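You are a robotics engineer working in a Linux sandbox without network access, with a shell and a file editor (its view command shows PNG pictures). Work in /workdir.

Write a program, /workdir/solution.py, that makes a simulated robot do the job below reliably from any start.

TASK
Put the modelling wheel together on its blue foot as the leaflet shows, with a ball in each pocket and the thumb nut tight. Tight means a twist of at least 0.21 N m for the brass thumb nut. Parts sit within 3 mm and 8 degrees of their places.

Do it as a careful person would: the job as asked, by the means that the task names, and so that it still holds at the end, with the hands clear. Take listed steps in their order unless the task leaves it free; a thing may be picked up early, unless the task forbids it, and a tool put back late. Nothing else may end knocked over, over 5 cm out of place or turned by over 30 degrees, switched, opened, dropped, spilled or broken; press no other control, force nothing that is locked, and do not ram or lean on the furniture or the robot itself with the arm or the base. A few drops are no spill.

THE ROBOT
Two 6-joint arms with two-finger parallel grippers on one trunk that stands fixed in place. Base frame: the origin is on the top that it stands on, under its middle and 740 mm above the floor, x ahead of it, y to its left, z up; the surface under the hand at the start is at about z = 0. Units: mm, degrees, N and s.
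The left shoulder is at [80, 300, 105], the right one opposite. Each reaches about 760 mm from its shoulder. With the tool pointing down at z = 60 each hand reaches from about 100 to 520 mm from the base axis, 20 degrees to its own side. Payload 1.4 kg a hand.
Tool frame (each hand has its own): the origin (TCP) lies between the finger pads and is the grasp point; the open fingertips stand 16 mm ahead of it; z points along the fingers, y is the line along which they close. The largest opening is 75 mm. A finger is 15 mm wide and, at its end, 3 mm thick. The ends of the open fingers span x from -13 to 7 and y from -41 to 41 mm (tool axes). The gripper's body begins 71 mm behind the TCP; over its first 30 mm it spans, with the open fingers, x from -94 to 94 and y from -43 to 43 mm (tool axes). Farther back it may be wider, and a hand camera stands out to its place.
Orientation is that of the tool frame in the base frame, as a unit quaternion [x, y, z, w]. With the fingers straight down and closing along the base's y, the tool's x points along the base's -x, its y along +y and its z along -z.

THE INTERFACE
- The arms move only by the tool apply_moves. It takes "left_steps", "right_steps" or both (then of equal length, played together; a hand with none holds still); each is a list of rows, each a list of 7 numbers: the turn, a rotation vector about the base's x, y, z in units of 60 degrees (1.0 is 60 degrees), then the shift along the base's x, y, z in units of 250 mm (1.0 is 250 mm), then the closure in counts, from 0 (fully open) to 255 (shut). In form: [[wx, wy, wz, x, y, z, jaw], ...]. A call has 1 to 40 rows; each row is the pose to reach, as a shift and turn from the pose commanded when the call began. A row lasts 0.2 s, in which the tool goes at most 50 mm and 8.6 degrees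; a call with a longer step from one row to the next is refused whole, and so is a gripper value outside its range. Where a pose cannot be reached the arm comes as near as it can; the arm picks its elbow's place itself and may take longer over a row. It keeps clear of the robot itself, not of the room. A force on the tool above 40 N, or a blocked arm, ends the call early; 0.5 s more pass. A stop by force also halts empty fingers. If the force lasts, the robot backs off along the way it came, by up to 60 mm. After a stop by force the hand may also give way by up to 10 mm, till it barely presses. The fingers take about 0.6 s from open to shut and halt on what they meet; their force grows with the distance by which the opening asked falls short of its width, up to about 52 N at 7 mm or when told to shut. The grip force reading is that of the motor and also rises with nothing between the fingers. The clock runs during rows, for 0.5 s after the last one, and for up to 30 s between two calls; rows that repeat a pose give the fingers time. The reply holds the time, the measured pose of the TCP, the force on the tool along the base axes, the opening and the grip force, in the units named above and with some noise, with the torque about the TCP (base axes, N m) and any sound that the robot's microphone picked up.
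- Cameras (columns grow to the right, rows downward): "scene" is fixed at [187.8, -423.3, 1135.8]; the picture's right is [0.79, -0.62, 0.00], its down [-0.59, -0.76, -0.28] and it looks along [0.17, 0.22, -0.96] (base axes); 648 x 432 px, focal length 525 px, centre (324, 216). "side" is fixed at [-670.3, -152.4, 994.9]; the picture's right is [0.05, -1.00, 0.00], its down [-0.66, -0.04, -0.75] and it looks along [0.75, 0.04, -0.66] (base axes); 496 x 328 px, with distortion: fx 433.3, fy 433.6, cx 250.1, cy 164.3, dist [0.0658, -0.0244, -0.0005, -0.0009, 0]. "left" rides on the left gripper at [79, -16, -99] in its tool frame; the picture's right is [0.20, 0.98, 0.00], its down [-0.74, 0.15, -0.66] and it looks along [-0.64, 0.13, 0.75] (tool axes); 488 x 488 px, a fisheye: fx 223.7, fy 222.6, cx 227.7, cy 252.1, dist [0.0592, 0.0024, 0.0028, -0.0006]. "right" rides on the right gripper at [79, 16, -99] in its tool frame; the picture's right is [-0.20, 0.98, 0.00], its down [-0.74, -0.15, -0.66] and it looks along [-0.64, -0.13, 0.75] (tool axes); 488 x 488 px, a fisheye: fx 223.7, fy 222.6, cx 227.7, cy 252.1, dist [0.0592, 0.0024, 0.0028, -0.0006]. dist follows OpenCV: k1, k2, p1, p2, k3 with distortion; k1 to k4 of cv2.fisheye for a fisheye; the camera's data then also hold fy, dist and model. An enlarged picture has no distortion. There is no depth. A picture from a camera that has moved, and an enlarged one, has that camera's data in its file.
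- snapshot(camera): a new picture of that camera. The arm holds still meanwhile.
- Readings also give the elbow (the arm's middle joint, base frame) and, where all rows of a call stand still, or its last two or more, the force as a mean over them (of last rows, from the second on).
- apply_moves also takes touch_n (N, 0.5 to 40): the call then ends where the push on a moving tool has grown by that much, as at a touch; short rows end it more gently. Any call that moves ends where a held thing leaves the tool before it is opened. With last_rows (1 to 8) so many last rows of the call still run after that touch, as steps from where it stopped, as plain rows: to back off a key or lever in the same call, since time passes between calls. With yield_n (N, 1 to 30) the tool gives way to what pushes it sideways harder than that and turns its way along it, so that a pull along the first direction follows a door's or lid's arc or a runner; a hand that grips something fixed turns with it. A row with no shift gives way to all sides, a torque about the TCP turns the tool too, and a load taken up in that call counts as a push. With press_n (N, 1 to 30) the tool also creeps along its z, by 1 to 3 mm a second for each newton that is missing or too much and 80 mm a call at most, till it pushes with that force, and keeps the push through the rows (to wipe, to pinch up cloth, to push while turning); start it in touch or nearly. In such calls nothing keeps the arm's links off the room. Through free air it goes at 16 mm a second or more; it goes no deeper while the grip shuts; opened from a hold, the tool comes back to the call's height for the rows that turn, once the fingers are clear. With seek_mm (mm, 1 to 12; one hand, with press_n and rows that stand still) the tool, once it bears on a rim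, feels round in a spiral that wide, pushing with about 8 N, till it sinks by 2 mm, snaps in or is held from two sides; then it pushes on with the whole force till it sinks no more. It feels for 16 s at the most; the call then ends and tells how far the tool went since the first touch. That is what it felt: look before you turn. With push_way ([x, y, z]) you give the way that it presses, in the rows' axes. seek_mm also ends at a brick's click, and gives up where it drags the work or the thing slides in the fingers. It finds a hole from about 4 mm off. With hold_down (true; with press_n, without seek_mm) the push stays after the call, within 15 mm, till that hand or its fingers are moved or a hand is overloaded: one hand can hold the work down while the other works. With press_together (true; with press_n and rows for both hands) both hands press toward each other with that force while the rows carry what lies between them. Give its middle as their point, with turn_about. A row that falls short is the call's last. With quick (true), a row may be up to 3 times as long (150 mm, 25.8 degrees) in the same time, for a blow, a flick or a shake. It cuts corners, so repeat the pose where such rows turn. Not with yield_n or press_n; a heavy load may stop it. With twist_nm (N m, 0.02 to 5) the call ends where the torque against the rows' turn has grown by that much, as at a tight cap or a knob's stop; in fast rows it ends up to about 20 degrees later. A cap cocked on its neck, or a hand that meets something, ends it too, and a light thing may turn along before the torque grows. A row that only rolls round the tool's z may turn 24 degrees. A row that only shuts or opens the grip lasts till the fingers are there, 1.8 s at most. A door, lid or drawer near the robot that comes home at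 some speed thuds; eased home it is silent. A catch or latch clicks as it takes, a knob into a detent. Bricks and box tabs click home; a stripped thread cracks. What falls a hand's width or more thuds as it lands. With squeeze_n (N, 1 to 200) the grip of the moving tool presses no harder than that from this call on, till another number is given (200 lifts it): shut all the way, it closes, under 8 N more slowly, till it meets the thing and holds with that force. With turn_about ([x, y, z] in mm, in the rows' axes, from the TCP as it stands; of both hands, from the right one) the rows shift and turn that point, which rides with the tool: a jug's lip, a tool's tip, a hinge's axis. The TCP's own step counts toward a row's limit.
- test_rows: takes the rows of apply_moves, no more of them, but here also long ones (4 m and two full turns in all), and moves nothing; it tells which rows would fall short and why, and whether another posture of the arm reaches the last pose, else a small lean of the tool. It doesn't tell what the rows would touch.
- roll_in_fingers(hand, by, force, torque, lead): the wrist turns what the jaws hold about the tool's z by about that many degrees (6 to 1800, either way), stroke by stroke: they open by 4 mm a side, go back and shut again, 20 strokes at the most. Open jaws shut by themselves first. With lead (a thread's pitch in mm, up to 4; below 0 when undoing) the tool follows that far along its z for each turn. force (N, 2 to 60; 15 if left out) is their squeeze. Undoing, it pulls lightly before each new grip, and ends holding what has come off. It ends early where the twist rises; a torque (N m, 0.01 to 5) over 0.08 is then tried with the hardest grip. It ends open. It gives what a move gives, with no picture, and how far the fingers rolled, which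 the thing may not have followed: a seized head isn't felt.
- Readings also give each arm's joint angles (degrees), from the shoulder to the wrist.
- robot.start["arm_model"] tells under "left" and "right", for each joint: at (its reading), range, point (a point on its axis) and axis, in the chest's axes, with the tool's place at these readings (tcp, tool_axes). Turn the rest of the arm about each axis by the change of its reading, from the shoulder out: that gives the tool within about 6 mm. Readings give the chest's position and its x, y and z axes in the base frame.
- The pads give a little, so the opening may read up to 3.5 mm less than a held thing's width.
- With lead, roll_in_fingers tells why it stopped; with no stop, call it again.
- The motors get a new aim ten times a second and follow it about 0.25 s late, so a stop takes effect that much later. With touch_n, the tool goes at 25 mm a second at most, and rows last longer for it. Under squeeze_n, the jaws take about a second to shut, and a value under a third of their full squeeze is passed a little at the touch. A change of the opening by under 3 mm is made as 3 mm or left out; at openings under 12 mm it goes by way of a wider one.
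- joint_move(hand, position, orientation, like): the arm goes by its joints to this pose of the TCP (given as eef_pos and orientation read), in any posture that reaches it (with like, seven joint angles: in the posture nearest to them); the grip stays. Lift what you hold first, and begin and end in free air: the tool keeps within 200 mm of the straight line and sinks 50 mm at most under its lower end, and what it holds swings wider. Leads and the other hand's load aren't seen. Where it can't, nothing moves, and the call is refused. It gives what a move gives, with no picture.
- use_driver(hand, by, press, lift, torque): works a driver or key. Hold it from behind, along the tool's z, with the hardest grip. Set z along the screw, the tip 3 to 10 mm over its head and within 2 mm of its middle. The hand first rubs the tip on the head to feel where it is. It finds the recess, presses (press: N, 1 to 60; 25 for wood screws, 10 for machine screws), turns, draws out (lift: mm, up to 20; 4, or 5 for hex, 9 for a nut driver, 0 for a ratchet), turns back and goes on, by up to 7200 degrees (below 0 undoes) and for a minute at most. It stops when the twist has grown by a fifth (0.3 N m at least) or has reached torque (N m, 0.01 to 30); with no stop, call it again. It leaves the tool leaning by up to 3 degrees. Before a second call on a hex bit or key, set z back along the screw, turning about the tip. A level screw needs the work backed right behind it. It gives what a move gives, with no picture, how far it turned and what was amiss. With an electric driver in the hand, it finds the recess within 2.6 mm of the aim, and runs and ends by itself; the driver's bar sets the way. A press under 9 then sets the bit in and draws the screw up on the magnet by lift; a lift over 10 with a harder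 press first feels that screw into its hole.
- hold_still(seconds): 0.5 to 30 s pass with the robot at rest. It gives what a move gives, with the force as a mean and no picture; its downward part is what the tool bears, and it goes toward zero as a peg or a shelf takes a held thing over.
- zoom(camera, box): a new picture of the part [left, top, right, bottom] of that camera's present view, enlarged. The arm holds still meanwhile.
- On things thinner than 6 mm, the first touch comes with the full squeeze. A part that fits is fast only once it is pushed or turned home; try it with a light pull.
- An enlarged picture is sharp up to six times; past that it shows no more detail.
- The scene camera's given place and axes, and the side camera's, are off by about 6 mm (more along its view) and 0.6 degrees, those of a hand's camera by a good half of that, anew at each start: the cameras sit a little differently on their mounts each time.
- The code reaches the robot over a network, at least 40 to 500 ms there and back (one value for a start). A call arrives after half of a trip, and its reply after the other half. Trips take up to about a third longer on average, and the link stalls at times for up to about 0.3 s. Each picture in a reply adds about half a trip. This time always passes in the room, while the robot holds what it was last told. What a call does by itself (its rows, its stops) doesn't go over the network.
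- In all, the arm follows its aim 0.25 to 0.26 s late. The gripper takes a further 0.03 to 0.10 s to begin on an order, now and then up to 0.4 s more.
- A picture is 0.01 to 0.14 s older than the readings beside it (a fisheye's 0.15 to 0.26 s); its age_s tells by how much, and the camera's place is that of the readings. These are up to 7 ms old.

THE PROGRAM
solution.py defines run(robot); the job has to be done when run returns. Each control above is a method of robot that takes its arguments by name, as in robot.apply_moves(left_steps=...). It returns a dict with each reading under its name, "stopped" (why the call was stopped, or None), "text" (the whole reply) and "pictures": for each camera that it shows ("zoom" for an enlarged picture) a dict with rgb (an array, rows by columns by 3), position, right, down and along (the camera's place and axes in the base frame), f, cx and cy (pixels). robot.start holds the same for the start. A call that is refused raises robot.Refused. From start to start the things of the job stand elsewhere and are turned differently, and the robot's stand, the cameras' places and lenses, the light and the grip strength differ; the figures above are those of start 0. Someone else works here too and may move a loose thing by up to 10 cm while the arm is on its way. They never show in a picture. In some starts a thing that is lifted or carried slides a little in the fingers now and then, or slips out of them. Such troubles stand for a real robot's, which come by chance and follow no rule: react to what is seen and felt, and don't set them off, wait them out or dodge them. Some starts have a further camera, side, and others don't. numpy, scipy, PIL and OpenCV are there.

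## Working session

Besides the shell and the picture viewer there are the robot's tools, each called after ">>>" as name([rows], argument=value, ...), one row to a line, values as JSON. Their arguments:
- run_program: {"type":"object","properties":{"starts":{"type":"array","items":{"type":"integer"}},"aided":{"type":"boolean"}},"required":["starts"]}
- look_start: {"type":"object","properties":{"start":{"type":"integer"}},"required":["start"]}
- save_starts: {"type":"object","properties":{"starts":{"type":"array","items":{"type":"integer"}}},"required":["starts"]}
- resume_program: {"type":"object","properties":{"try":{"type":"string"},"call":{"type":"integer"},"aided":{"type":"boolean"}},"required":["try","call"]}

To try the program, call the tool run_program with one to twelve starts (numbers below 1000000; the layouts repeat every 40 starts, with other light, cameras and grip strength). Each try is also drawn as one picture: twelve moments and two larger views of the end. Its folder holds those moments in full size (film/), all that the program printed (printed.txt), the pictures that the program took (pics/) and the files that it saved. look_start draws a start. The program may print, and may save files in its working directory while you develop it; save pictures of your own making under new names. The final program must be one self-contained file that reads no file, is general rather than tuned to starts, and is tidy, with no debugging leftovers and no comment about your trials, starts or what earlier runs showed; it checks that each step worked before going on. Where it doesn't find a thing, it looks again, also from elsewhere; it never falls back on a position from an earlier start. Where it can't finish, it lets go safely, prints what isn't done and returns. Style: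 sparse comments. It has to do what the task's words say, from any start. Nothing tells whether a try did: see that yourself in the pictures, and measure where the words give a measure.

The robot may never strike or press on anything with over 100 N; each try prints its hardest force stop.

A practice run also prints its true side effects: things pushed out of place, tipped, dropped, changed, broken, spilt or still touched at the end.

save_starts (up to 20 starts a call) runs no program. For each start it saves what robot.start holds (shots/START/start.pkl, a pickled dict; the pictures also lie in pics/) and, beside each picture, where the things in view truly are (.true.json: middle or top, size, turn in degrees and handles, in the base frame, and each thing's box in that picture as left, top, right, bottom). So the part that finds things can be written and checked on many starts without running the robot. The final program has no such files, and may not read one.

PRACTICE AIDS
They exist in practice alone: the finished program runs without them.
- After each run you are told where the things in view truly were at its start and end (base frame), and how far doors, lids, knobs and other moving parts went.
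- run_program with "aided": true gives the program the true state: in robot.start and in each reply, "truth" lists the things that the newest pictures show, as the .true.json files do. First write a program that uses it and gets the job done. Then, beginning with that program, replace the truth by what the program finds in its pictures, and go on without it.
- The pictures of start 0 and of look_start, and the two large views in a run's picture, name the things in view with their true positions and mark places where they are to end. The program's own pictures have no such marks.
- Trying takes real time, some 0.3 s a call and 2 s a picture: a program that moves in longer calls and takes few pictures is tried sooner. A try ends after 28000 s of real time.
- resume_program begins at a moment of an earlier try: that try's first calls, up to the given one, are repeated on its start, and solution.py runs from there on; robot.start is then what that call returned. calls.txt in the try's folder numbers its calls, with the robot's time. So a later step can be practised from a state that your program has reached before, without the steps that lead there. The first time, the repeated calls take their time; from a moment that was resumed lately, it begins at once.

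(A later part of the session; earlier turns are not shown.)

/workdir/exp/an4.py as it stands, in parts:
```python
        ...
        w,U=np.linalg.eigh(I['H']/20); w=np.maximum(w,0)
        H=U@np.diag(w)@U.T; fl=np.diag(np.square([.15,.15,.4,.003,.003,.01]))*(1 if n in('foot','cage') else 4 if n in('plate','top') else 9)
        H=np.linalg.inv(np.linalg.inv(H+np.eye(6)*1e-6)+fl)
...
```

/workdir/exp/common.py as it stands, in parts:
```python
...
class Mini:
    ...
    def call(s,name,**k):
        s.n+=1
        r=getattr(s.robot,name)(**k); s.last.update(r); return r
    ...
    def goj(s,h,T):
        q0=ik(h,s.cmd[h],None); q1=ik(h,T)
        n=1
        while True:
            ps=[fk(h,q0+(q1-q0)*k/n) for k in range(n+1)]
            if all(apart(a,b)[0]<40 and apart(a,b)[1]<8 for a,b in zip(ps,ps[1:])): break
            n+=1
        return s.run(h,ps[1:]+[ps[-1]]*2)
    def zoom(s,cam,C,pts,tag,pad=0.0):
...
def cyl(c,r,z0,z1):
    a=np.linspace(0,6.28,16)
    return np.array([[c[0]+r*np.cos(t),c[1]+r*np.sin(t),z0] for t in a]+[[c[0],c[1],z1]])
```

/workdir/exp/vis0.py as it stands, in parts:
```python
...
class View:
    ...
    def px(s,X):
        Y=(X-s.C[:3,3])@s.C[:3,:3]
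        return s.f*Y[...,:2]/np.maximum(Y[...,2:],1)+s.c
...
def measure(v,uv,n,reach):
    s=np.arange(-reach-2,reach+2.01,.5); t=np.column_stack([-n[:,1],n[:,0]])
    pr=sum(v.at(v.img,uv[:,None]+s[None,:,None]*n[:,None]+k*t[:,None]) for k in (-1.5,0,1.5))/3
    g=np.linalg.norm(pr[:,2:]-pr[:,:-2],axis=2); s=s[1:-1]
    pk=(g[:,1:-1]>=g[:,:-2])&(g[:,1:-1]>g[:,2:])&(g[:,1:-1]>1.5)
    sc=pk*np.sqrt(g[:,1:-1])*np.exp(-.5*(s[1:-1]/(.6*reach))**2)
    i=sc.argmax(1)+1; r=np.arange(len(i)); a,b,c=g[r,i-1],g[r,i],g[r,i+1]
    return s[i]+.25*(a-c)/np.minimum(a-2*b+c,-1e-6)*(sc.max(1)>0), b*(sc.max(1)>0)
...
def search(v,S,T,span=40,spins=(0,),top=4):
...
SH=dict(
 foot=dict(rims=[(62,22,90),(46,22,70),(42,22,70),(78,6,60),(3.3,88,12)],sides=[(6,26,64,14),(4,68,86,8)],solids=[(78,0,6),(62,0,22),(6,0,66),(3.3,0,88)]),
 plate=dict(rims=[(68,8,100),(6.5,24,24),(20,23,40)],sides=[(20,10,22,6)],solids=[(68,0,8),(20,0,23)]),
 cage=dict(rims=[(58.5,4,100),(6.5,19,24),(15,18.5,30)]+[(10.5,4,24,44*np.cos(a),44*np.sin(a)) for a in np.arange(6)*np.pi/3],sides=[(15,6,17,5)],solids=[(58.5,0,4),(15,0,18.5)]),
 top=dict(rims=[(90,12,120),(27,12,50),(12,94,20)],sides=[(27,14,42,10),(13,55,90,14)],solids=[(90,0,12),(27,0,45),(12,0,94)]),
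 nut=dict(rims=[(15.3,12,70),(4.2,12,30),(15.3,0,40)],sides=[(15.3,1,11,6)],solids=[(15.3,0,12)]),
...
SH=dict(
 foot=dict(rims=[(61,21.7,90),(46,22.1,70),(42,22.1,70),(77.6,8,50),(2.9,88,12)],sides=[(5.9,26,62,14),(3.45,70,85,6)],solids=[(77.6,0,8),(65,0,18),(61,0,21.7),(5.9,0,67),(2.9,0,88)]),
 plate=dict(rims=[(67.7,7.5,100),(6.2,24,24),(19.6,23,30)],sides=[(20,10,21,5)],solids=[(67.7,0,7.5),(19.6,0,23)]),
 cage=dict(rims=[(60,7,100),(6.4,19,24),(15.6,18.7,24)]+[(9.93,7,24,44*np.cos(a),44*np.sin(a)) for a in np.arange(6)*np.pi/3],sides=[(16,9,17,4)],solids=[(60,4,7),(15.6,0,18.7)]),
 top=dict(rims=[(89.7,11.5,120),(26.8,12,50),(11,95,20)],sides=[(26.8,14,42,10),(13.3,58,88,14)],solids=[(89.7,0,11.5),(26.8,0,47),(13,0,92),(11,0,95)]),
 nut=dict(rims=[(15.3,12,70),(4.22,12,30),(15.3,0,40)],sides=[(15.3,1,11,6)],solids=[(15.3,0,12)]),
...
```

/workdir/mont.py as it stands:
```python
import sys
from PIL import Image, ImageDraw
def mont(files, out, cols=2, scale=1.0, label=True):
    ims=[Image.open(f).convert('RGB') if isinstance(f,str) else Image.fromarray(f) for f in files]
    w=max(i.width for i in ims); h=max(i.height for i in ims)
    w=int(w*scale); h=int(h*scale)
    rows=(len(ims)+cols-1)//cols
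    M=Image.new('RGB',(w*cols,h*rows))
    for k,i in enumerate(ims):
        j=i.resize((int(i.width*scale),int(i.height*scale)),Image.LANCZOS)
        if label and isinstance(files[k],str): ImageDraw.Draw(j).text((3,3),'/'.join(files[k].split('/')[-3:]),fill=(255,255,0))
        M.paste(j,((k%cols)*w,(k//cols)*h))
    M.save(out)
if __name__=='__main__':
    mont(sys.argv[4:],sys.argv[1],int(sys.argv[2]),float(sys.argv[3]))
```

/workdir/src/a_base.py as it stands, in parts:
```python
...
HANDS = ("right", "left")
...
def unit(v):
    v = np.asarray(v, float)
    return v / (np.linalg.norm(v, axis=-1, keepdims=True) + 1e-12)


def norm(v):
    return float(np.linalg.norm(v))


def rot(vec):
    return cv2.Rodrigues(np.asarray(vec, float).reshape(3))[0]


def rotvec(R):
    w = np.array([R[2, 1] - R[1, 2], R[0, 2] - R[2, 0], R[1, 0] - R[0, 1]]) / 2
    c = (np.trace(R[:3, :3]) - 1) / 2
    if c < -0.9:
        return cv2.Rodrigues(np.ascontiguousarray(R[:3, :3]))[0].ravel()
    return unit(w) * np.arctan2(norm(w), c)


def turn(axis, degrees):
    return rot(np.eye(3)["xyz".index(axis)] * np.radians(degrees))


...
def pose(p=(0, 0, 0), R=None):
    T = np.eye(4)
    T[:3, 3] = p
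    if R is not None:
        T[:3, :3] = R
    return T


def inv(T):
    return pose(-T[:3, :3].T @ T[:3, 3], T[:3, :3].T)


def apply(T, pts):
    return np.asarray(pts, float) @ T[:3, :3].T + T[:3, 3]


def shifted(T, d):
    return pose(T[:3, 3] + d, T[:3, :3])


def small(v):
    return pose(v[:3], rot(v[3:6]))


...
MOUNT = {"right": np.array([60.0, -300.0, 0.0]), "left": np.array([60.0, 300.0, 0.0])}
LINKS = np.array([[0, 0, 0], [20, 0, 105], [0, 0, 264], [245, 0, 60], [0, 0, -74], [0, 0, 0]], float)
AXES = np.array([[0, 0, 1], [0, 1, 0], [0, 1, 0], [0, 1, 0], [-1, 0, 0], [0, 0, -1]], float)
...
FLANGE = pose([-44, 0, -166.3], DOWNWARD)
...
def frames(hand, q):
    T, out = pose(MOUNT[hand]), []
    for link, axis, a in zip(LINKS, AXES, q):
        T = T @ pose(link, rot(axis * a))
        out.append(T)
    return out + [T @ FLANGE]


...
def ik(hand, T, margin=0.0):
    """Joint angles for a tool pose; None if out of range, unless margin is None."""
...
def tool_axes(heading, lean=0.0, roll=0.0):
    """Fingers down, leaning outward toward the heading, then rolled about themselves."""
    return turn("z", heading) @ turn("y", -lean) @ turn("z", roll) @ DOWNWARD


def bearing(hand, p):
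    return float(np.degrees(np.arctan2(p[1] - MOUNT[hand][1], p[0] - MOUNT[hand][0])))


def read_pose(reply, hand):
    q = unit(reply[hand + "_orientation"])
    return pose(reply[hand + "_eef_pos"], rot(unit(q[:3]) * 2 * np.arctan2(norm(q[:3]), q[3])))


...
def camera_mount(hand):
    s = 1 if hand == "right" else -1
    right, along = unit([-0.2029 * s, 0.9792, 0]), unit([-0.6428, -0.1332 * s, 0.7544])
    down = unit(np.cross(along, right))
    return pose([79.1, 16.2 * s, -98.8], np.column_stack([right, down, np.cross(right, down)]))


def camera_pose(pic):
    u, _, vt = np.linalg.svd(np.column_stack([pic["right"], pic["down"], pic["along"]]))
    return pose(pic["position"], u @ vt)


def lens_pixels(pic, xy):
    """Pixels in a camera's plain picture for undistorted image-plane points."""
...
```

```bash
cd /workdir; sed -i 's/fl=np.diag(np.square(\[.15,.15,.4,.003,.003,.01\]))/fl=np.diag(np.square([.05,.05,.12,.001,.001,.002]))/' exp/an4.py; python3 exp/an4.py | grep rms; cat > exp/an5.py <<'EOF'
exec(open('/workdir/exp/vis0.py').read())
D=pickle.load(open('tmp/cams.pkl','rb'))
def grav(h,q):
    F=frames(h,q); ms=[(1,1.2,[0,0,132]),(2,1.0,[122,0,54]),(3,.47,[0,0,-55]),(4,.4,[0,0,-5]),(5,.7,[-10,0,-70])]
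    t=np.zeros(6)
    for i,m,c in ms:
        p=apply(F[i],c)
        for j in range(i+1): t[j]+=np.cross(p-F[j][:3,3],[0,0,-9.81*m])@(F[j][:3,:3]@AXES[j])/1000
    return t
for s in D:
  for h in HANDS[:1]:
    V=[d for d in D[s] if d['k'][1]==h]; M=camera_mount(h)
    for d in V:
        d['q']=ik(h,d['read']@inv(M),None); d['g']=grav(h,d['q']); d['L']=np.linalg.cholesky(d['H']+1e-6*np.eye(6)).T
    def pred(p,d):
        q=d['q']+p['off']/57.3+p['comp']*d['g']/57.3+p['gain']*d['q']/57.3+p['back']*np.tanh(d['g']/.02)/57.3
        T=pose(MOUNT[h])@small(p['base']*[1,1,1,.01745,.01745,.01745])
        for i in range(6): T=T@pose(LINKS[i]*(1+p['len'][i]/100),rot(AXES[i]*q[i]))
        return T@FLANGE@small(p['tool']*[1,1,1,.01745,.01745,.01745])@M
    def err(p,d): C=pred(p,d); return np.r_[C[:3,3]-d['true'][:3,3],rotvec(C[:3,:3]@d['true'][:3,:3].T)]
    for use in (['off','tool'],['off','tool','comp'],['off','tool','comp','back'],['off','tool','comp','back','base'],['off','tool','comp','back','gain'],['off','tool','comp','back','len']):
        def un(x):
            p={k:np.zeros(6) for k in('off','comp','gain','back','base','len','tool')}; p.update({k:x[6*i:6*i+6] for i,k in enumerate(use)}); return p
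        so=least_squares(lambda x:np.r_[np.concatenate([d['L']@err(un(x),d) for d in V]),x/3],np.zeros(6*len(use)),loss='soft_l1')
        p=un(so.x); E=np.array([err(p,d) for d in V])*[1,1,1,57.3,57.3,57.3]
        print(s,h,use[-1],round(np.sqrt(np.mean(so.fun**2)),2),np.median(np.abs(E),0)*1.5,{k:list(p[k].round(2).tolist()) for k in (use if use[-1]=='back' else use[-1:])})
EOF
time python3 exp/an5.py
```

```text
6 ['cage', 'collar', 'foot', 'nut', 'plate', 'top'] [-0.18 -0.06  0.33  0.13 -0.19  0.04  0.06 -0.12 -0.01  0.   -0.08  0.25  0.22  0.17 -0.11 -0.23  0.28 -0.3 ] rms 0.3780504414566424 71 29
7 ['cage', 'collar', 'foot', 'plate', 'top'] [ 0.09  0.08  0.15 -0.07 -0.09 -0.05  0.2   0.14 -0.    0.37 -0.26  0.12 -0.6   0.12 -0.07] rms 0.30170837851818927 65 32
9 ['cage', 'collar', 'foot', 'nut', 'plate', 'top'] [ 0.01 -0.03  0.11 -0.25 -0.18  0.05  0.1  -0.11 -0.    0.04 -0.03  0.01  0.32  0.15  0.07 -0.21  0.2  -0.19] rms 0.33130118572441997 101 40
6 right tool 14.35 [7.49 5.48 2.77 0.85 1.19 0.32] {'tool': [1.54, -3.52, -4.36, -0.53, -2.49, 1.43]}
6 right comp 11.87 [3.15 3.39 3.37 0.55 0.83 0.2 ] {'comp': [-0.0, 0.17, -0.63, -0.43, -3.37, 25.31]}
6 right back 11.68 [3.96 3.64 4.14 0.48 0.99 0.21] {'off': [1.66, -1.92, 4.63, -3.82, -0.28, -0.07], 'tool': [-2.94, -1.6, -23.94, -0.47, -2.19, 1.06], 'comp': [-0.0, 0.2, -0.51, -0.63, 4.24, 1.95], 'back': [0.0, -1.92, 4.63, -3.81, -0.64, 0.33]}
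6 right base 2.14 [1.26 1.19 0.73 0.29 0.25 0.18] {'base': [-22.52, -4.03, -1.21, -0.26, -0.37, -0.18]}
6 right gain 6.08 [2.11 4.12 2.09 0.49 0.47 0.54] {'gain': [2.39, -3.84, 0.28, -4.76, -3.75, 0.67]}
6 right len 11.28 [1.88 5.   2.27 0.62 0.25 0.16] {'len': [-0.0, -0.75, -0.07, -7.99, 0.18, 0.0]}
7 right tool 7.2 [2.22 3.01 1.46 0.39 0.79 0.15] {'tool': [-1.64, 0.14, 0.55, 0.21, 0.47, -1.78]}
7 right comp 6.91 [2.49 3.08 1.69 0.38 0.83 0.16] {'comp': [-0.0, 0.02, 0.14, 0.25, 1.01, 2.53]}
7 right back 6.67 [2.66 2.86 1.38 0.35 0.8  0.16] {'off': [-0.55, 0.19, -0.7, 0.46, -0.79, -1.44], 'tool': [-1.95, 0.5, 3.66, 0.15, 0.63, -2.03], 'comp': [-0.0, 0.02, 0.12, 0.28, -0.98, -0.27], 'back': [0.0, 0.19, -0.7, 0.26, 0.18, 0.11]}
7 right base 3.49 [0.4  0.18 0.46 0.06 0.05 0.12] {'base': [4.67, 2.03, -0.61, -0.05, -1.05, -0.09]}
7 right gain 5.0 [1.95 1.67 1.32 0.38 0.67 0.12] {'gain': [-0.51, -1.02, -0.0, 0.07, 0.64, 0.0]}
7 right len 6.34 [3.24 2.33 1.72 0.3  0.83 0.12] {'len': [0.0, 10.45, -0.36, 1.21, -8.36, 0.0]}
9 right tool 7.71 [0.6  2.99 0.96 0.33 0.17 0.11] {'tool': [-1.05, 2.27, -3.49, 0.32, 0.65, -2.22]}
9 right comp 7.37 [0.8  2.38 0.97 0.26 0.2  0.07] {'comp': [0.0, -0.06, 0.23, 0.06, 0.58, -0.32]}
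9 right back 6.76 [0.58 2.88 0.89 0.24 0.18 0.08] {'off': [0.17, 0.67, -1.33, 0.54, 1.08, -0.37], 'tool': [0.67, 2.34, -0.87, 0.3, 0.47, -2.22], 'comp': [-0.0, -0.05, 0.29, -0.08, -2.53, -0.12], 'back': [0.0, 0.58, -1.33, 0.54, 0.27, -0.01]}
9 right base 2.89 [0.38 0.5  0.23 0.08 0.06 0.08] {'base': [5.56, 3.67, 0.39, 0.17, -0.57, 0.23]}
9 right gain 4.46 [0.99 1.35 1.03 0.25 0.24 0.19] {'gain': [-0.71, -1.13, -0.15, -0.41, -1.38, -0.07]}
9 right len 6.56 [0.54 2.61 0.72 0.28 0.26 0.08] {'len': [0.0, 2.86, 0.34, 1.24, 0.02, 0.0]}
real	0m44.098s
user	0m44.234s
sys	0m0.012s
```

```bash
cd /workdir; python3 - <<'EOF'
s=open('exp/an5.py').read()
a=s.index("    for use in ("); b=s.index("        def un(x)")
s=s[:a]+"    for use in (['off','tool','base'],['off','tool','base','comp'],):\n"+s[b:]
s=s.replace("use if use[-1]=='back' else use[-1:]","use").replace("x/3]","x/10]")
s+='''
    if s!=7:
      prev=None
      for d in V:
        e0=err(p,d); J=np.zeros((6,6))
        for j in range(6):
            d2=dict(d); d2['q']=d['q']+np.eye(6)[j]*1e-4; J[:,j]=(err(p,d2)-e0)/1e-4/57.3
        A=d['L']@J; dq=-np.linalg.solve(A.T@A+np.eye(6)*4,A.T@d['L']@e0); sd=np.sqrt(np.diag(np.linalg.inv(A.T@A+np.eye(6)*4)))
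        if sd.max()<.2: print(d['k'][0],dq,'dir',np.round(np.degrees(d['q']-prev['q'])[[0,4,5]]) if prev and prev['k'][0]==d['k'][0]-1 else '', 'g',d['g'][3:])
        prev=d
'''
open('exp/an6.py','w').write(s)
EOF
time python3 exp/an6.py
```

```text
6 right base 2.53 [0.59 1.83 0.85 0.45 0.12 0.18] {'off': [-0.16, 0.78, -0.17, -5.85, -2.05, -0.86], 'tool': [-1.5, -1.25, -6.37, 0.39, -0.71, 0.1], 'base': [-22.22, -4.72, -0.72, -0.19, -0.68, -0.16]}
6 right comp 2.08 [1.24 1.15 0.76 0.31 0.24 0.18] {'off': [-0.2, -0.87, -3.11, -4.84, -1.95, -0.83], 'tool': [-1.91, -1.08, -0.48, 0.44, -0.32, -0.0], 'base': [-22.51, -4.0, -1.87, -0.25, -0.36, -0.18], 'comp': [0.0, 0.09, 0.43, 0.11, 2.63, -4.08]}
19 [-0.22  0.41 -0.27  0.1  -0.23 -0.22] dir  g [ 0.28 -0.02  0.  ]
7 right base 3.82 [0.96 0.67 0.59 0.12 0.17 0.12] {'off': [-0.12, 0.93, 0.03, 0.56, -0.91, -1.74], 'tool': [-1.83, -0.5, -1.86, 0.17, 0.06, -1.35], 'base': [4.66, 1.66, -3.97, -0.11, -1.01, -0.1]}
7 right comp 3.54 [0.41 0.2  0.44 0.06 0.05 0.12] {'off': [-0.1, 0.33, -0.06, 0.37, -0.79, -1.7], 'tool': [-1.98, -0.44, 2.02, 0.09, 0.25, -1.34], 'base': [4.63, 2.04, -0.46, -0.05, -1.06, -0.08], 'comp': [0.0, 0.04, 0.09, 0.23, 1.87, 3.2]}
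9 right base 3.43 [0.46 0.62 0.37 0.17 0.15 0.08] {'off': [0.21, 0.63, 0.3, 0.75, 1.4, -0.45], 'tool': [-0.29, 1.85, -4.02, 0.14, 0.22, -1.86], 'base': [5.2, 3.1, -0.85, 0.11, -0.46, 0.23]}
9 right comp 2.94 [0.38 0.48 0.25 0.08 0.07 0.08] {'off': [0.21, -0.02, -1.03, 1.15, 1.53, -0.37], 'tool': [-0.69, 2.03, 0.4, 0.05, 0.5, -1.94], 'base': [5.52, 3.65, 0.42, 0.17, -0.57, 0.25], 'comp': [0.0, 0.05, 0.21, 0.23, 1.97, -1.33]}
0 [ 0.06 -0.02  0.02 -0.01  0.06  0.07] dir  g [ 0.25  0.02 -0.  ]
3 [ 0.18  0.08  0.04 -0.03  0.07  0.17] dir  g [ 0.41 -0.09  0.02]
5 [ 0.2   0.07 -0.06  0.08  0.15  0.21] dir  g [ 0.5  -0.12  0.02]
8 [-0.04 -0.03  0.03 -0.04  0.02 -0.11] dir  g [ 0.75  0.09 -0.  ]
9 [ 0.06 -0.03  0.   -0.01 -0.03 -0.04] dir [-8.  3. 23.] g [ 0.74  0.1  -0.01]
11 [-0.01  0.08 -0.06  0.05  0.24  0.08] dir [ 4. -8. 50.] g [ 0.73 -0.01 -0.02]
14 [-0.04 -0.    0.02 -0.03  0.14  0.09] dir [ 30. -10. -37.] g [ 0.59  0.05 -0.  ]
15 [ 0.09  0.1  -0.12  0.05  0.03  0.07] dir [-17.   8.  41.] g [ 0.53  0.02 -0.01]
19 [-0.08  0.02 -0.04  0.03 -0.05 -0.06] dir [-12.   1. -15.] g [ 0.27 -0.01  0.  ]
22 [-0.01  0.03  0.   -0.04 -0.06 -0.08] dir [-13.   3. -76.] g [ 0.37 -0.03  0.01]
27 [-0.07 -0.02  0.03 -0.02  0.03  0.05] dir [-42.   5.  -6.] g [ 0.74 -0.04  0.01]
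31 [-0.16  0.11 -0.08 -0.01 -0.08 -0.1 ] dir  g [ 0.41 -0.06  0.01]
33 [ 0.11 -0.    0.02  0.01 -0.01  0.11] dir [-15.  12. -13.] g [ 0.21  0.04 -0.01]
35 [ 0.03  0.04 -0.14  0.1  -0.02  0.1 ] dir [42.  1. -8.] g [ 0.25  0.08 -0.01]
real	0m12.782s
user	0m12.785s
sys	0m0.092s
```

```bash
cd /workdir
cat > exp/e2.py <<'EOF'
def run(robot):
    m=Mini(robot); tr=robot.start['truth']; out=open('out.txt','w')
    P={t['name'].split()[-1]:t for t in tr}
    foot=np.array(P['foot']['centre']); foot[2]=0
    def hold(h,n=2): return m.run(h,[m.cmd[h]]*n)
    for h,sg in (('left',1),('right',-1)):
        for b in (0,100*sg):
            m.goj(h,pose(MOUNT[h]+turn('z',b)@[210,0,170],tool_axes(b,10)))
        for jaw in (0,120,240):
            m.jaw[h]=jaw; hold(h,4); w=m.last[h+'_opening']
            m.zoom(h,camera_mount(h),[[7,-w/2-12,20],[7,w/2+12,20],[0,0,-30]],('fing',jaw),5)
        m.jaw[h]=0
    m.zoom('scene',camera_pose(robot.start['pictures']['scene']),cyl([0,0],70,0,300),('pole',0),5)
    m.zoom('side',camera_pose(robot.start['pictures']['side']),cyl([0,0],70,0,300),('pole',0),5)
    for y in (0,136,272):
        for x in (0,204,408):
            r=m.call('zoom',camera='scene',box=[x,y,x+240,y+160]); m.log.append(dict(tag=('tile',0),cam='scene',pic=r['pictures']['zoom']))
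    r=m.call('snapshot',camera='scene'); m.log.append(dict(tag=('snap',0),cam='scene',pic=r['pictures']['scene']))
    h='right'
    if FULL:
        m.goj(h,pose(MOUNT[h]+[210,0,170],tool_axes(0,10)))
        m.goj('left',pose([300,60,200],tool_axes(-90,40)))
        for roll in (0,90):
            m.goj(h,pose([300,-170,170],tool_axes(20,5,roll-20)))
            T=read_pose(m.last,h)
            m.zoom('left',read_pose(m.last,'left')@camera_mount('left'),apply(T,[[0,0,25],[-100,0,-100],[110,0,-100],[0,90,-100],[0,-90,-100]]),('shape',roll),5)
        m.goj('left',pose(MOUNT['left']+[210,0,170],tool_axes(0,10)))
        for roll in (0,90):
            m.goj(h,pose([380,-130,300],tool_axes(28,85,roll)))
            T=read_pose(m.last,h)
            m.zoom('scene',camera_pose(robot.start['pictures']['scene']),apply(T,[[0,0,25],[-130,0,-280],[110,0,-100],[0,90,-100],[0,-90,-100]]),('shape',roll),5)
        def rep(tag,goal):
            T=read_pose(m.last,h); print(tag,'err',np.round(T[:3,3]-goal[:3,3],1),'cmd',np.round(m.cmd[h][:3,3]-goal[:3,3],1),'rot',np.round(np.degrees(rotvec(T[:3,:3]@goal[:3,:3].T)),1),m.last.get(h+'_mean force'),m.last['stopped'],file=out)
        G=pose(foot+[0,0,135],tool_axes(bearing(h,foot),0)); m.goj(h,shifted(G,[0,0,20])); rng=np.random.default_rng(0)
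        for k in range(6):
            G=shifted(G,rng.uniform(-3,3,3)); m.run(h,[G]*3); rep('new',G)
            if k<2:
                for i in range(2): hold(h,5); rep(' hold',G)
            elif k<4:
                for i in range(4): m.run(h,[shifted(m.cmd[h],G[:3,3]-read_pose(m.last,h)[:3,3])]*3); rep(' corr',G)
            else:
                for i in range(2):
                    m.run(h,[shifted(G,a*np.array([np.cos(j*2.1),np.sin(j*2.1),np.cos(j*np.pi)*.7])) for j,a in enumerate(np.linspace(3,0,16))]+[G]*2); rep(' dither',G)
        m.jaw[h]=180
        p=foot+turn('z',-25)@[115,0,0]
        G=pose(p+[0,0,130],tool_axes(-25,0)); m.goj(h,G); G=pose(p+[0,0,32],G[:3,:3]); m.goj(h,G)
        for z in np.arange(24,-10,-2.):
            G[2,3]=z; m.run(h,[G.copy()]*3); rep('z%d'%z,G)
            m.zoom(h,read_pose(m.last,h)@camera_mount(h),cyl(foot+turn('z',-25)@[50,0,0],50,0,20),('touch',z),5)
            if abs(m.last[h+'_force'][2])>12: break
        hold(h,10); rep('hold',G)
        G[2,3]=40; m.run(h,[G.copy()]*3); rep('up',G)
        G[2,3]=80; m.run(h,[G.copy()]*3); rep('up',G)
    pickle.dump((m.log,tr),open('log.pkl','wb'))
EOF
(cat src/a_base.py exp/common.py exp/e2.py; echo FULL=True) > solution.py
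```

```text
(no output)
```

>>> run_program(starts=[7], aided=true)

```text
start 7: the program ran to its end; ended at 126 s after 87 calls; force stops 0; side effects: none; picture: runs/005_start7/film.png
truly, at the start (base frame, mm): brass ball cage middle [415.0, 135.0, 24.0], turned -90.0 degrees; steel ball middle [469.0, 231.0, 24.0], turned 114.0 degrees; steel ball middle [195.0, 102.0, 10.0], turned -27.0 degrees; steel ball middle [255.0, 312.0, 10.0], turned 58.0 degrees; steel ball middle [487.0, 43.0, 10.0], turned -133.0 degrees; steel ball middle [227.0, 44.0, 10.0], turned 166.0 degrees; steel ball middle [322.0, -220.0, 10.0], turned -169.0 degrees; aluminium turning plate middle [246.0, -421.0, 12.0], turned 50.0 degrees; steel collar middle [313.0, 317.0, 5.0], turned 171.0 degrees; round plywood top middle [566.0, -392.0, 48.0], turned 160.0 degrees; brass thumb nut middle [239.0, 240.0, 14.0], turned 96.0 degrees; bearing board middle [368.0, 172.0, 13.0], turned -90.0 degrees; iron wheel foot middle [280.0, -80.0, 44.0], turned -90.0 degrees; leaflet middle [644.0, -35.0, 133.0], turned -84.0 degrees
truly, at the end (base frame, mm): brass ball cage middle [415.0, 135.0, 24.0], turned -90.0 degrees; steel ball middle [469.0, 231.0, 24.0], turned 114.0 degrees; steel ball middle [195.0, 102.0, 10.0], turned -27.0 degrees; steel ball middle [255.0, 312.0, 10.0], turned 58.0 degrees; steel ball middle [487.0, 43.0, 10.0], turned -133.0 degrees; steel ball middle [227.0, 44.0, 10.0], turned 166.0 degrees; steel ball middle [322.0, -220.0, 10.0], turned -169.0 degrees; aluminium turning plate middle [246.0, -421.0, 12.0], turned 50.0 degrees; steel collar middle [313.0, 317.0, 5.0], turned 171.0 degrees; round plywood top middle [566.0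, -392.0, 48.0], turned 160.0 degrees; brass thumb nut middle [239.0, 240.0, 14.0], turned 96.0 degrees; iron wheel foot middle [280.0, -80.0, 44.0], turned -90.0 degrees; bearing board middle [368.0, 172.0, 13.0], turned -90.0 degrees; leaflet middle [644.0, -35.0, 133.0], turned -84.0 degrees
```

```bash
cd /workdir; cat runs/005_start7/out.txt | sed 's/ None//'; python3 - <<'EOF'
exec(open('/workdir/exp/vis0.py').read())
from mont import mont
log,tr=pickle.load(open('runs/005_start7/log.pkl','rb'))
ims=[]
for e in log:
    if e['tag'][0]=='shape' and e['cam']=='scene':
        v=View(e['pic']); T=read_pose(e['read'],'right'); T=shifted(T,[-6,2,0]); im=(255*(v.rgb/255.)**.5).astype(np.uint8)
        for z in range(0,-301,-50):
            for a in range(-100,101,50):
                p=[0,a,z] if e['tag'][1]==0 else [a,0,z]
                cv2.circle(im,tuple(int(u) for u in v.px(apply(T,p))),2,(255,0,0) if a<=0 else (0,0,255),-1)
        ims.append(im)
mont(ims,'tmp/a.png',2,1)
mont([(255*(e['pic']['rgb']/255.)**.6).astype(np.uint8) for e in log if e['tag'][0]=='fing' and e['cam']=='right'],'tmp/b.png',3,1)
EOF
```

```text
new err [-0.  -0.9  1.1] cmd [0. 0. 0.] rot [-0.1  0.1  0.1] [0.81, 0.79, 0.23]
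 hold err [-0.  -0.9  1.2] cmd [0. 0. 0.] rot [-0.1 -0.   0.1] [0.3, 0.58, 0.11]
 hold err [-0.  -0.9  1.2] cmd [0. 0. 0.] rot [-0.1 -0.   0.1] [0.21, 0.48, 0.17]
new err [ 1.3 -0.7  0.4] cmd [0. 0. 0.] rot [ 0.1 -0.2  0.2] [-0.03, -0.12, -0.58]
 hold err [ 1.3 -0.6  0.4] cmd [0. 0. 0.] rot [ 0.1 -0.2  0.2] [-0.02, -0.27, -0.58]
 hold err [ 1.3 -0.5  0.5] cmd [0. 0. 0.] rot [ 0.1 -0.2  0.3] [0.16, -0.23, -0.3]
new err [ 1.3 -0.3  1.2] cmd [0. 0. 0.] rot [ 0.3 -0.4  0.3] [-0.72, -1.29, -0.45]
 corr err [-0.4 -0.2 -0.1] cmd [-1.3  0.3 -1.2] rot [ 0.1 -0.2  0.3] [0.23, 0.04, 0.6]
 corr err [-0.4 -0.2 -0.1] cmd [-1.   0.5 -1.1] rot [ 0.1 -0.2  0.3] [0.17, -0.12, 0.14]
 corr err [ 0.1 -0.4 -0.6] cmd [-0.6  0.6 -1. ] rot [ 0.  -0.1  0.2] [-0.39, -0.48, -0.24]
 corr err [ 0.1 -0.4 -0.6] cmd [-0.8  1.  -0.5] rot [ 0.  -0.1  0.2] [-0.02, -0.33, 0.21]
new err [ 0.  -1.4  0.8] cmd [0. 0. 0.] rot [-0.1 -0.   0. ] [-1.02, -0.61, -0.06]
 corr err [-0.4 -0.3  0.1] cmd [-0.   1.4 -0.8] rot [-0.1 -0.   0.2] [-0.41, -0.96, -0.25]
 corr err [-0.4 -0.2  0.1] cmd [ 0.3  1.6 -0.9] rot [-0.1 -0.   0.2] [-1.14, -0.83, -0.45]
 corr err [1.  1.3 0.3] cmd [ 0.7  1.8 -1. ] rot [ 0.  -0.1  0.2] [-0.9, -0.88, -0.42]
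 corr err [ 0.3  0.  -1.1] cmd [-0.3  0.5 -1.3] rot [-0.1 -0.   0. ] [1.12, 0.74, 0.54]
new err [ 1.3 -0.7 -0.5] cmd [0. 0. 0.] rot [-0.1 -0.  -0.3] [-0.06, 0.33, -0.7]
 dither err [ 0.9 -0.1 -0.1] cmd [0. 0. 0.] rot [-0.1 -0.1 -0.1] [-0.51, -0.75, -0.66]
 dither err [ 0.8 -0.3 -0.2] cmd [0. 0. 0.] rot [-0.1 -0.1 -0.1] [-0.28, -0.56, -0.3]
new err [ 0.9 -0.6  0.1] cmd [0. 0. 0.] rot [ 0.1 -0.2  0.2] [0.11, -0.06, 0.55]
 dither err [0.7 0.5 0.6] cmd [0. 0. 0.] rot [ 0.1 -0.2  0. ] [-0.34, -0.49, -0.55]
 dither err [ 0.4  0.1 -0.4] cmd [0. 0. 0.] rot [-0.1 -0.1  0. ] [-0.26, -0.46, -0.54]
z24 err [ 0.2 -0.1  1.5] cmd [0. 0. 0.] rot [-0.2  0.3  0.2] [-0.11, 0.07, 0.56]
z22 err [0.5 0.4 1.7] cmd [0. 0. 0.] rot [-0.2  0.2  0.2] [-0.18, -0.02, 0.48]
z20 err [ 0.3 -0.1  0.5] cmd [0. 0. 0.] rot [-0.2  0.3  0.2] [-0.52, -0.41, 0.03]
z18 err [ 0.7 -0.4  1.4] cmd [0. 0. 0.] rot [-0.2  0.2  0. ] [0.03, 0.05, 0.42]
z16 err [-0.  -0.7  1.2] cmd [0. 0. 0.] rot [-0.2  0.3  0. ] [0.12, 0.21, 0.13]
z14 err [ 0.4 -0.3  1.9] cmd [0. 0. 0.] rot [-0.2  0.2  0. ] [-0.16, -0.07, 3.66]
z12 err [ 0.3 -0.3  3.5] cmd [0. 0. 0.] rot [-0.1  0.2  0. ] [0.22, -0.72, 6.48]
z10 err [-0.1  0.1  5.4] cmd [0. 0. 0.] rot [0.1 0.1 0. ] [2.21, 0.38, 10.6]
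z8 err [-0.4  0.5  6.9] cmd [0. 0. 0.] rot [0.  0.2 0.2] [0.55, -0.45, 13.37]
hold err [-0.1  0.2  6.5] cmd [0. 0. 0.] rot [0.  0.2 0. ] [1.81, -0.09, 14.3]
up err [-0.2  1.7 -1.8] cmd [0. 0. 0.] rot [0.1 0.4 0.2] [0.52, -0.17, -0.64]
up err [ 0.9  2.2 -2.8] cmd [0. 0. 0.] rot [0.2 0.3 0.3] [0.61, 0.1, -0.03]
```

View /workdir/tmp/a.png

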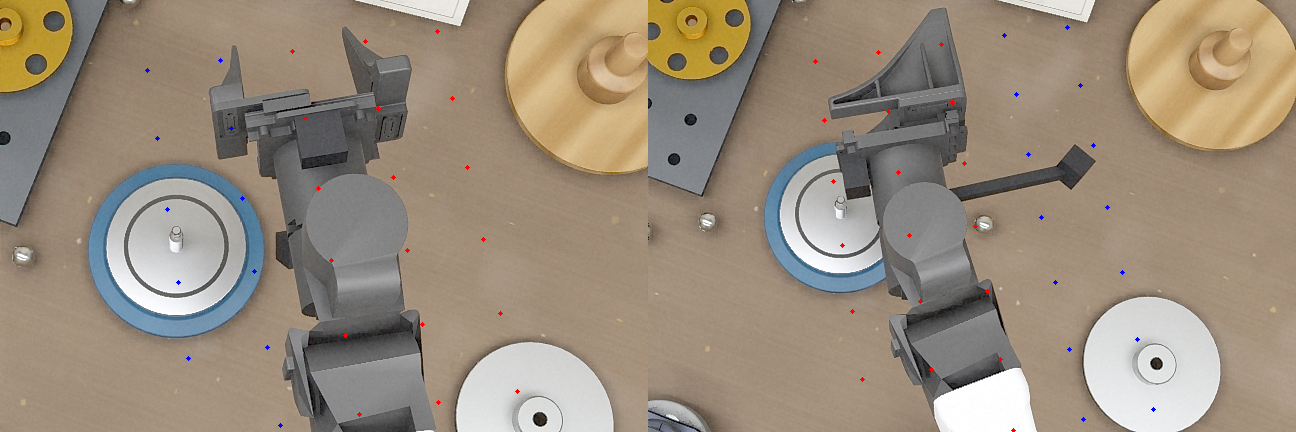

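View /workdir/tmp/b.png

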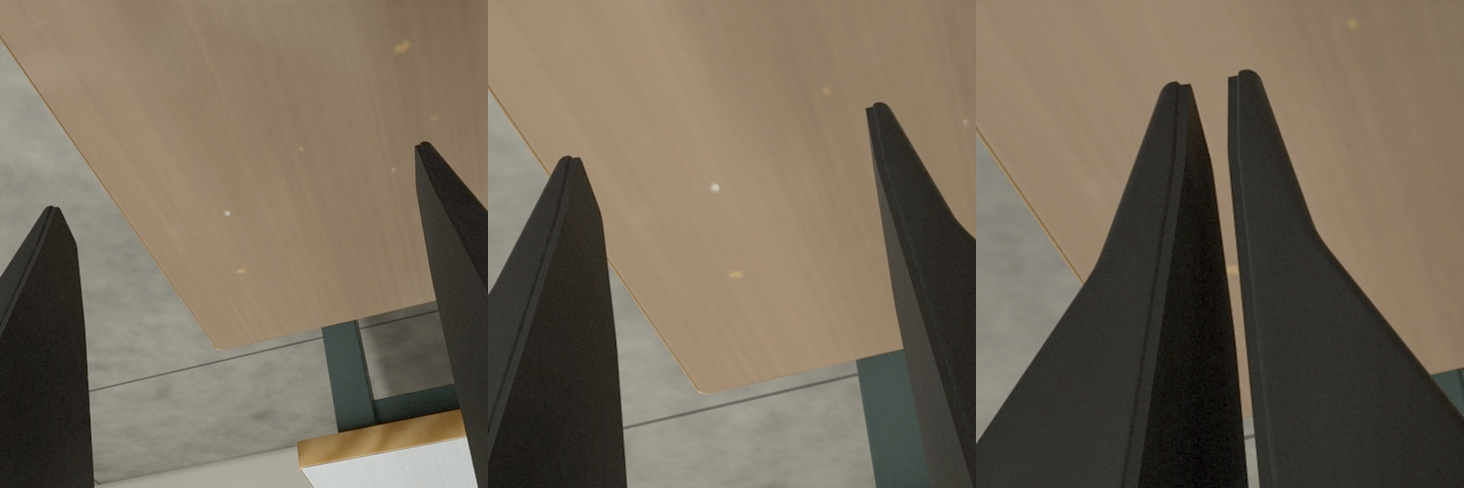

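```bash
cd /workdir
cat > exp/an7.py <<'EOF'
exec(open('/workdir/exp/vis0.py').read())
from mont import mont
log,tr=pickle.load(open('runs/005_start7/log.pkl','rb'))
E=[e for e in log if e['tag'][0]=='fing']; V=[View(e['pic'],camera_mount(e['cam'])) for e in E]; W=[e['read'][e['cam']+'_opening'] for e in E]; print(W)
pk=dict(A=[(3,-1,59,208),(3,1,415,146),(4,-1,92,157),(4,1,378,108),(5,-1,215,85),(5,1,252,77)],B=[(3,-1,76,244),(3,1,416,184),(4,-1,114,217),(5,-1,235,160)],C=[(3,-1,51,206),(3,1,424,142),(4,-1,79,156),(4,1,392,102)],K=[(4,1,467,221),(5,-1,121,265),(5,1,342,235)])
def f(x):
    return np.concatenate([V[i].px((x[1+3*j:4+3*j]+[0,W[i]/2,0])*[1,sg,1]+[0,x[0],0])-[u,v] for j,k in enumerate(pk) for i,sg,u,v in pk[k]])
so=least_squares(f,np.zeros(13)); print(so.x[0],so.x[1:].reshape(-1,3),so.fun.std())
A,B,C,K=so.x[1:].reshape(-1,3)
seg=np.array([[A,B],[B,B+[-20,0,-30]],[C+[0,1,-1],K],[K,K+[2,14,-24]]])
T={'right':pose([0,so.x[0],0]),'left':pose()}
def pts(seg,v,w,T):
    out=[]
    for sg in (-1,1):
        for g,(a,b) in enumerate(seg):
            if g<2 and w/2-sg*v.C[1,3]<8: continue
            t=np.linspace(.12,.88,10 if g==0 else 20)[:,None]
            X=apply(T,(a+(b-a)*t+[0,w/2,0])*[1,sg,1]); uv=v.px(X); d=unit(uv[-1]-uv[0]); out.append((uv,np.tile([d[1],-d[0]],(len(t),1))))
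    return np.vstack([o[0] for o in out]),np.vstack([o[1] for o in out])
x=np.r_[seg.ravel(),0,so.x[0],0,0,0,0,np.zeros(6)]; x0=x.copy()
def un(x): return x[:24].reshape(4,2,3),{'right':small(x[24:30]*[1,1,1,.01,.01,.01]),'left':small(x[30:36]*[1,1,1,.01,.01,.01])}
for reach in (40,30,30,20,15,10,6,4,3,2,2):
    seg,T=un(x); M=[]
    for v,w,e in zip(V,W,E):
        uv,n=pts(seg,v,w,T[e['cam']]); d,st=measure(v,uv,n,reach); ok=np.all((uv>3)&(uv<484),1)&(st>6); M.append((uv+n*d[:,None],n*ok[:,None]))
    def f(x):
        seg,T=un(x); return np.concatenate([((pts(seg,v,w,T[e['cam']])[0]-m[0])*m[1]).sum(1)/(reach/4) for v,w,e,m in zip(V,W,E,M)]+[(x-x0)[:24]/20,x[24:]/np.tile([2,2,2,.3,.3,.3],2)])
    so=least_squares(f,x,loss='soft_l1',max_nfev=15); x=so.x
seg,T=un(x); print(seg.reshape(4,6),x[24:],np.median(np.abs(so.fun)))
ims=[]
for v,w,e in zip(V,W,E):
    im=(255*(v.rgb/255.)**.6).astype(np.uint8)
    for u in pts(seg,v,w,T[e['cam']])[0]: cv2.circle(im,tuple(int(round(a)) for a in u),1,(255,0,255),-1)
    ims.append(im)
mont(ims[:3],'tmp/a.png',3,.8)
pickle.dump((seg,T),open('tmp/fing.pkl','wb'))
# gauge from the 40 start pictures
D=[]
for s in range(20):
    d=pickle.load(open(f'shots/{s}/start.pkl','rb'))
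    for h in HANDS:
        p=d['pictures'][h]; g=np.dstack(np.meshgrid(np.arange(488)+.5,np.arange(488)+.5)).reshape(-1,2); m=(lens_pixels(p,(g-[244,300])/420)-.5).reshape(488,488,2).astype(np.float32)
        v=View(dict(rgb=cv2.remap(p['rgb'],m[...,0],m[...,1],cv2.INTER_CUBIC),f=420,cx=244,cy=300),camera_mount(h)); t=np.zeros(3)
        for reach in (20,15,10,6,4,3):
            uv,n=pts(seg,v,74.9,pose(t)); e,st=measure(v,uv,n,reach); m=uv+n*e[:,None]
            so=least_squares(lambda t:((pts(seg,v,74.9,pose(t))[0]-m)*n).sum(1)*(st>3)/(reach/4),t,loss='cauchy'); t=so.x
        D.append(np.r_[t,np.median(np.abs(so.fun))])
D=np.array(D); print(D.mean(0),np.median(D,0),D.std(0),np.abs(D).max(0))
for e in log:
    if e['tag'][0]=='touch' and e['tag'][1] in (20,16,14,12,8):
        v=View(e['pic']); F,q,I=search(v,SH['foot'],pose([280,-80,0]),span=15); To=inv(F)@v.C@inv(camera_mount('right'))@T['right']; print(e['tag'],round(q,2),To[:3,3],To[2,:3],e['read']['right_eef_pos'][2])
EOF
python3 exp/an7.py
```

```text
[75.0, 40.0, 4.0, 75.0, 40.0, 4.0]
-0.6126067875796516 [[  7.82  -0.    13.48]
 [ -2.57   0.12  13.94]
 [  7.47   2.17  14.91]
 [  7.82   7.72 -13.11]] 1.2178198619557652
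[[  0.8   -1.97   0.66  -6.18  -0.89   8.82]
 [ -3.31  -0.14  17.3  -19.39   0.24  -1.57]
 [  7.47   3.17  13.91   7.82   7.72 -13.11]
 [  7.59  14.51 -28.34   7.61  15.71 -31.19]] [ 1.41 -0.68 -2.4   0.08  0.03 -0.05 -1.61 -0.96  2.15  0.05 -0.03 -0.18] 0.0
[-0.73 -0.53 -1.16  0.4 ] [-1.   -0.79 -1.13  0.4 ] [3.41 1.82 4.17 0.17] [ 6.27  4.77 13.84  0.95]
('touch', np.float64(20.0)) 0.35 [101.37 -55.43  21.27] [ 0.02 -0.01 -1.  ] 20.5
('touch', np.float64(16.0)) 0.44 [100.94 -55.94  18.24] [ 0.01 -0.01 -1.  ] 17.2
('touch', np.float64(14.0)) 0.44 [101.45 -55.73  17.11] [ 0.01 -0.01 -1.  ] 15.9
('touch', np.float64(12.0)) 0.44 [101.46 -55.69  17.13] [ 0.02 -0.01 -1.  ] 15.5
('touch', np.float64(8.0)) 0.44 [101.63 -55.44  17.12] [ 0.02 -0.   -1.  ] 14.9
```

View /workdir/tmp/a.png

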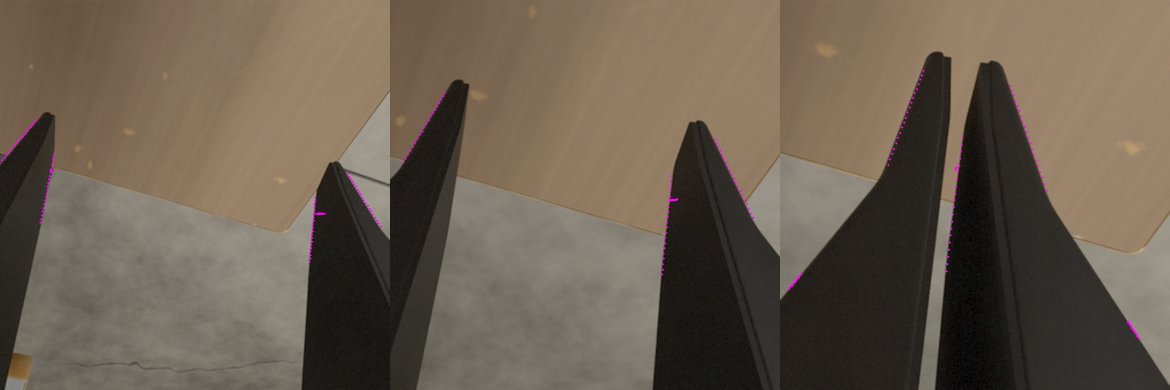

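```bash
cd /workdir; cat > exp/e3.py <<'EOF'
def run(robot):
    m=Mini(robot); tr=robot.start['truth']
    def hold(h,n=2): return m.run(h,[m.cmd[h]]*n)
    for h,sg in (('left',1),('right',-1)):
        m.goj(h,pose(MOUNT[h]+[210,0,170],tool_axes(0,5)))
        for jaw in (20,150):
            m.jaw[h]=jaw; hold(h,4); w=m.last[h+'_opening']
            m.zoom(h,camera_mount(h),[[7,-w/2-14,22],[7,w/2+14,22],[0,0,-30]],('fing',jaw),5)
        m.jaw[h]=0
        m.goj(h,pose(MOUNT[h]+turn('z',105*sg)@[200,0,160],tool_axes(105*sg,5)))
    for y in (0,136,272):
        for x in (0,204,408):
            r=m.call('zoom',camera='scene',box=[x,y,x+240,y+160]); m.log.append(dict(tag=('tile',0),cam='scene',pic=r['pictures']['zoom']))
    for c in ('scene','side'):
        if c in robot.start['pictures']:
            r=m.call('snapshot',camera=c); m.log.append(dict(tag=('snap',0),cam=c,pic=r['pictures'][c]))
    for h in HANDS:
        m.goj(h,pose(MOUNT[h]+[210,0,170],tool_axes(0,5)))
        nb=0
        for t in tr:
            n=t['name'].split()[-1]; p=np.array(t['centre'])
            if n in('leaflet','board') or (norm(p-MOUNT['right'])<norm(p-MOUNT['left'])+100)!=(h=='right') or norm(p[:2])<200: continue
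            nb+=n=='ball'
            if n=='ball' and nb>2: continue
            b=bearing(h,p); d=norm((p-MOUNT[h])[:2]); G=pose(MOUNT[h]+turn('z',b)@[np.clip(d-40,200,380 if n!='top' else 480),0,150 if n!='top' else 200],tool_axes(b,20 if n!='top' else 45))
            if h=='left' and b>-5: continue
            m.goj(h,G); C=read_pose(m.last,h)@camera_mount(h)
            m.zoom(h,C,cyl(p,t['size'][0]/2+25,max(0,t['foot_top_z'][0]),t['foot_top_z'][1]),(tuple(p),n),5)
        if h=='right':
            m.goj(h,pose(MOUNT[h]+[210,0,170],tool_axes(0,5)))
    pickle.dump((m.log,tr),open('log.pkl','wb'))
EOF
cat src/a_base.py exp/common.py exp/e3.py > solution.py
```

```text
(no output)
```

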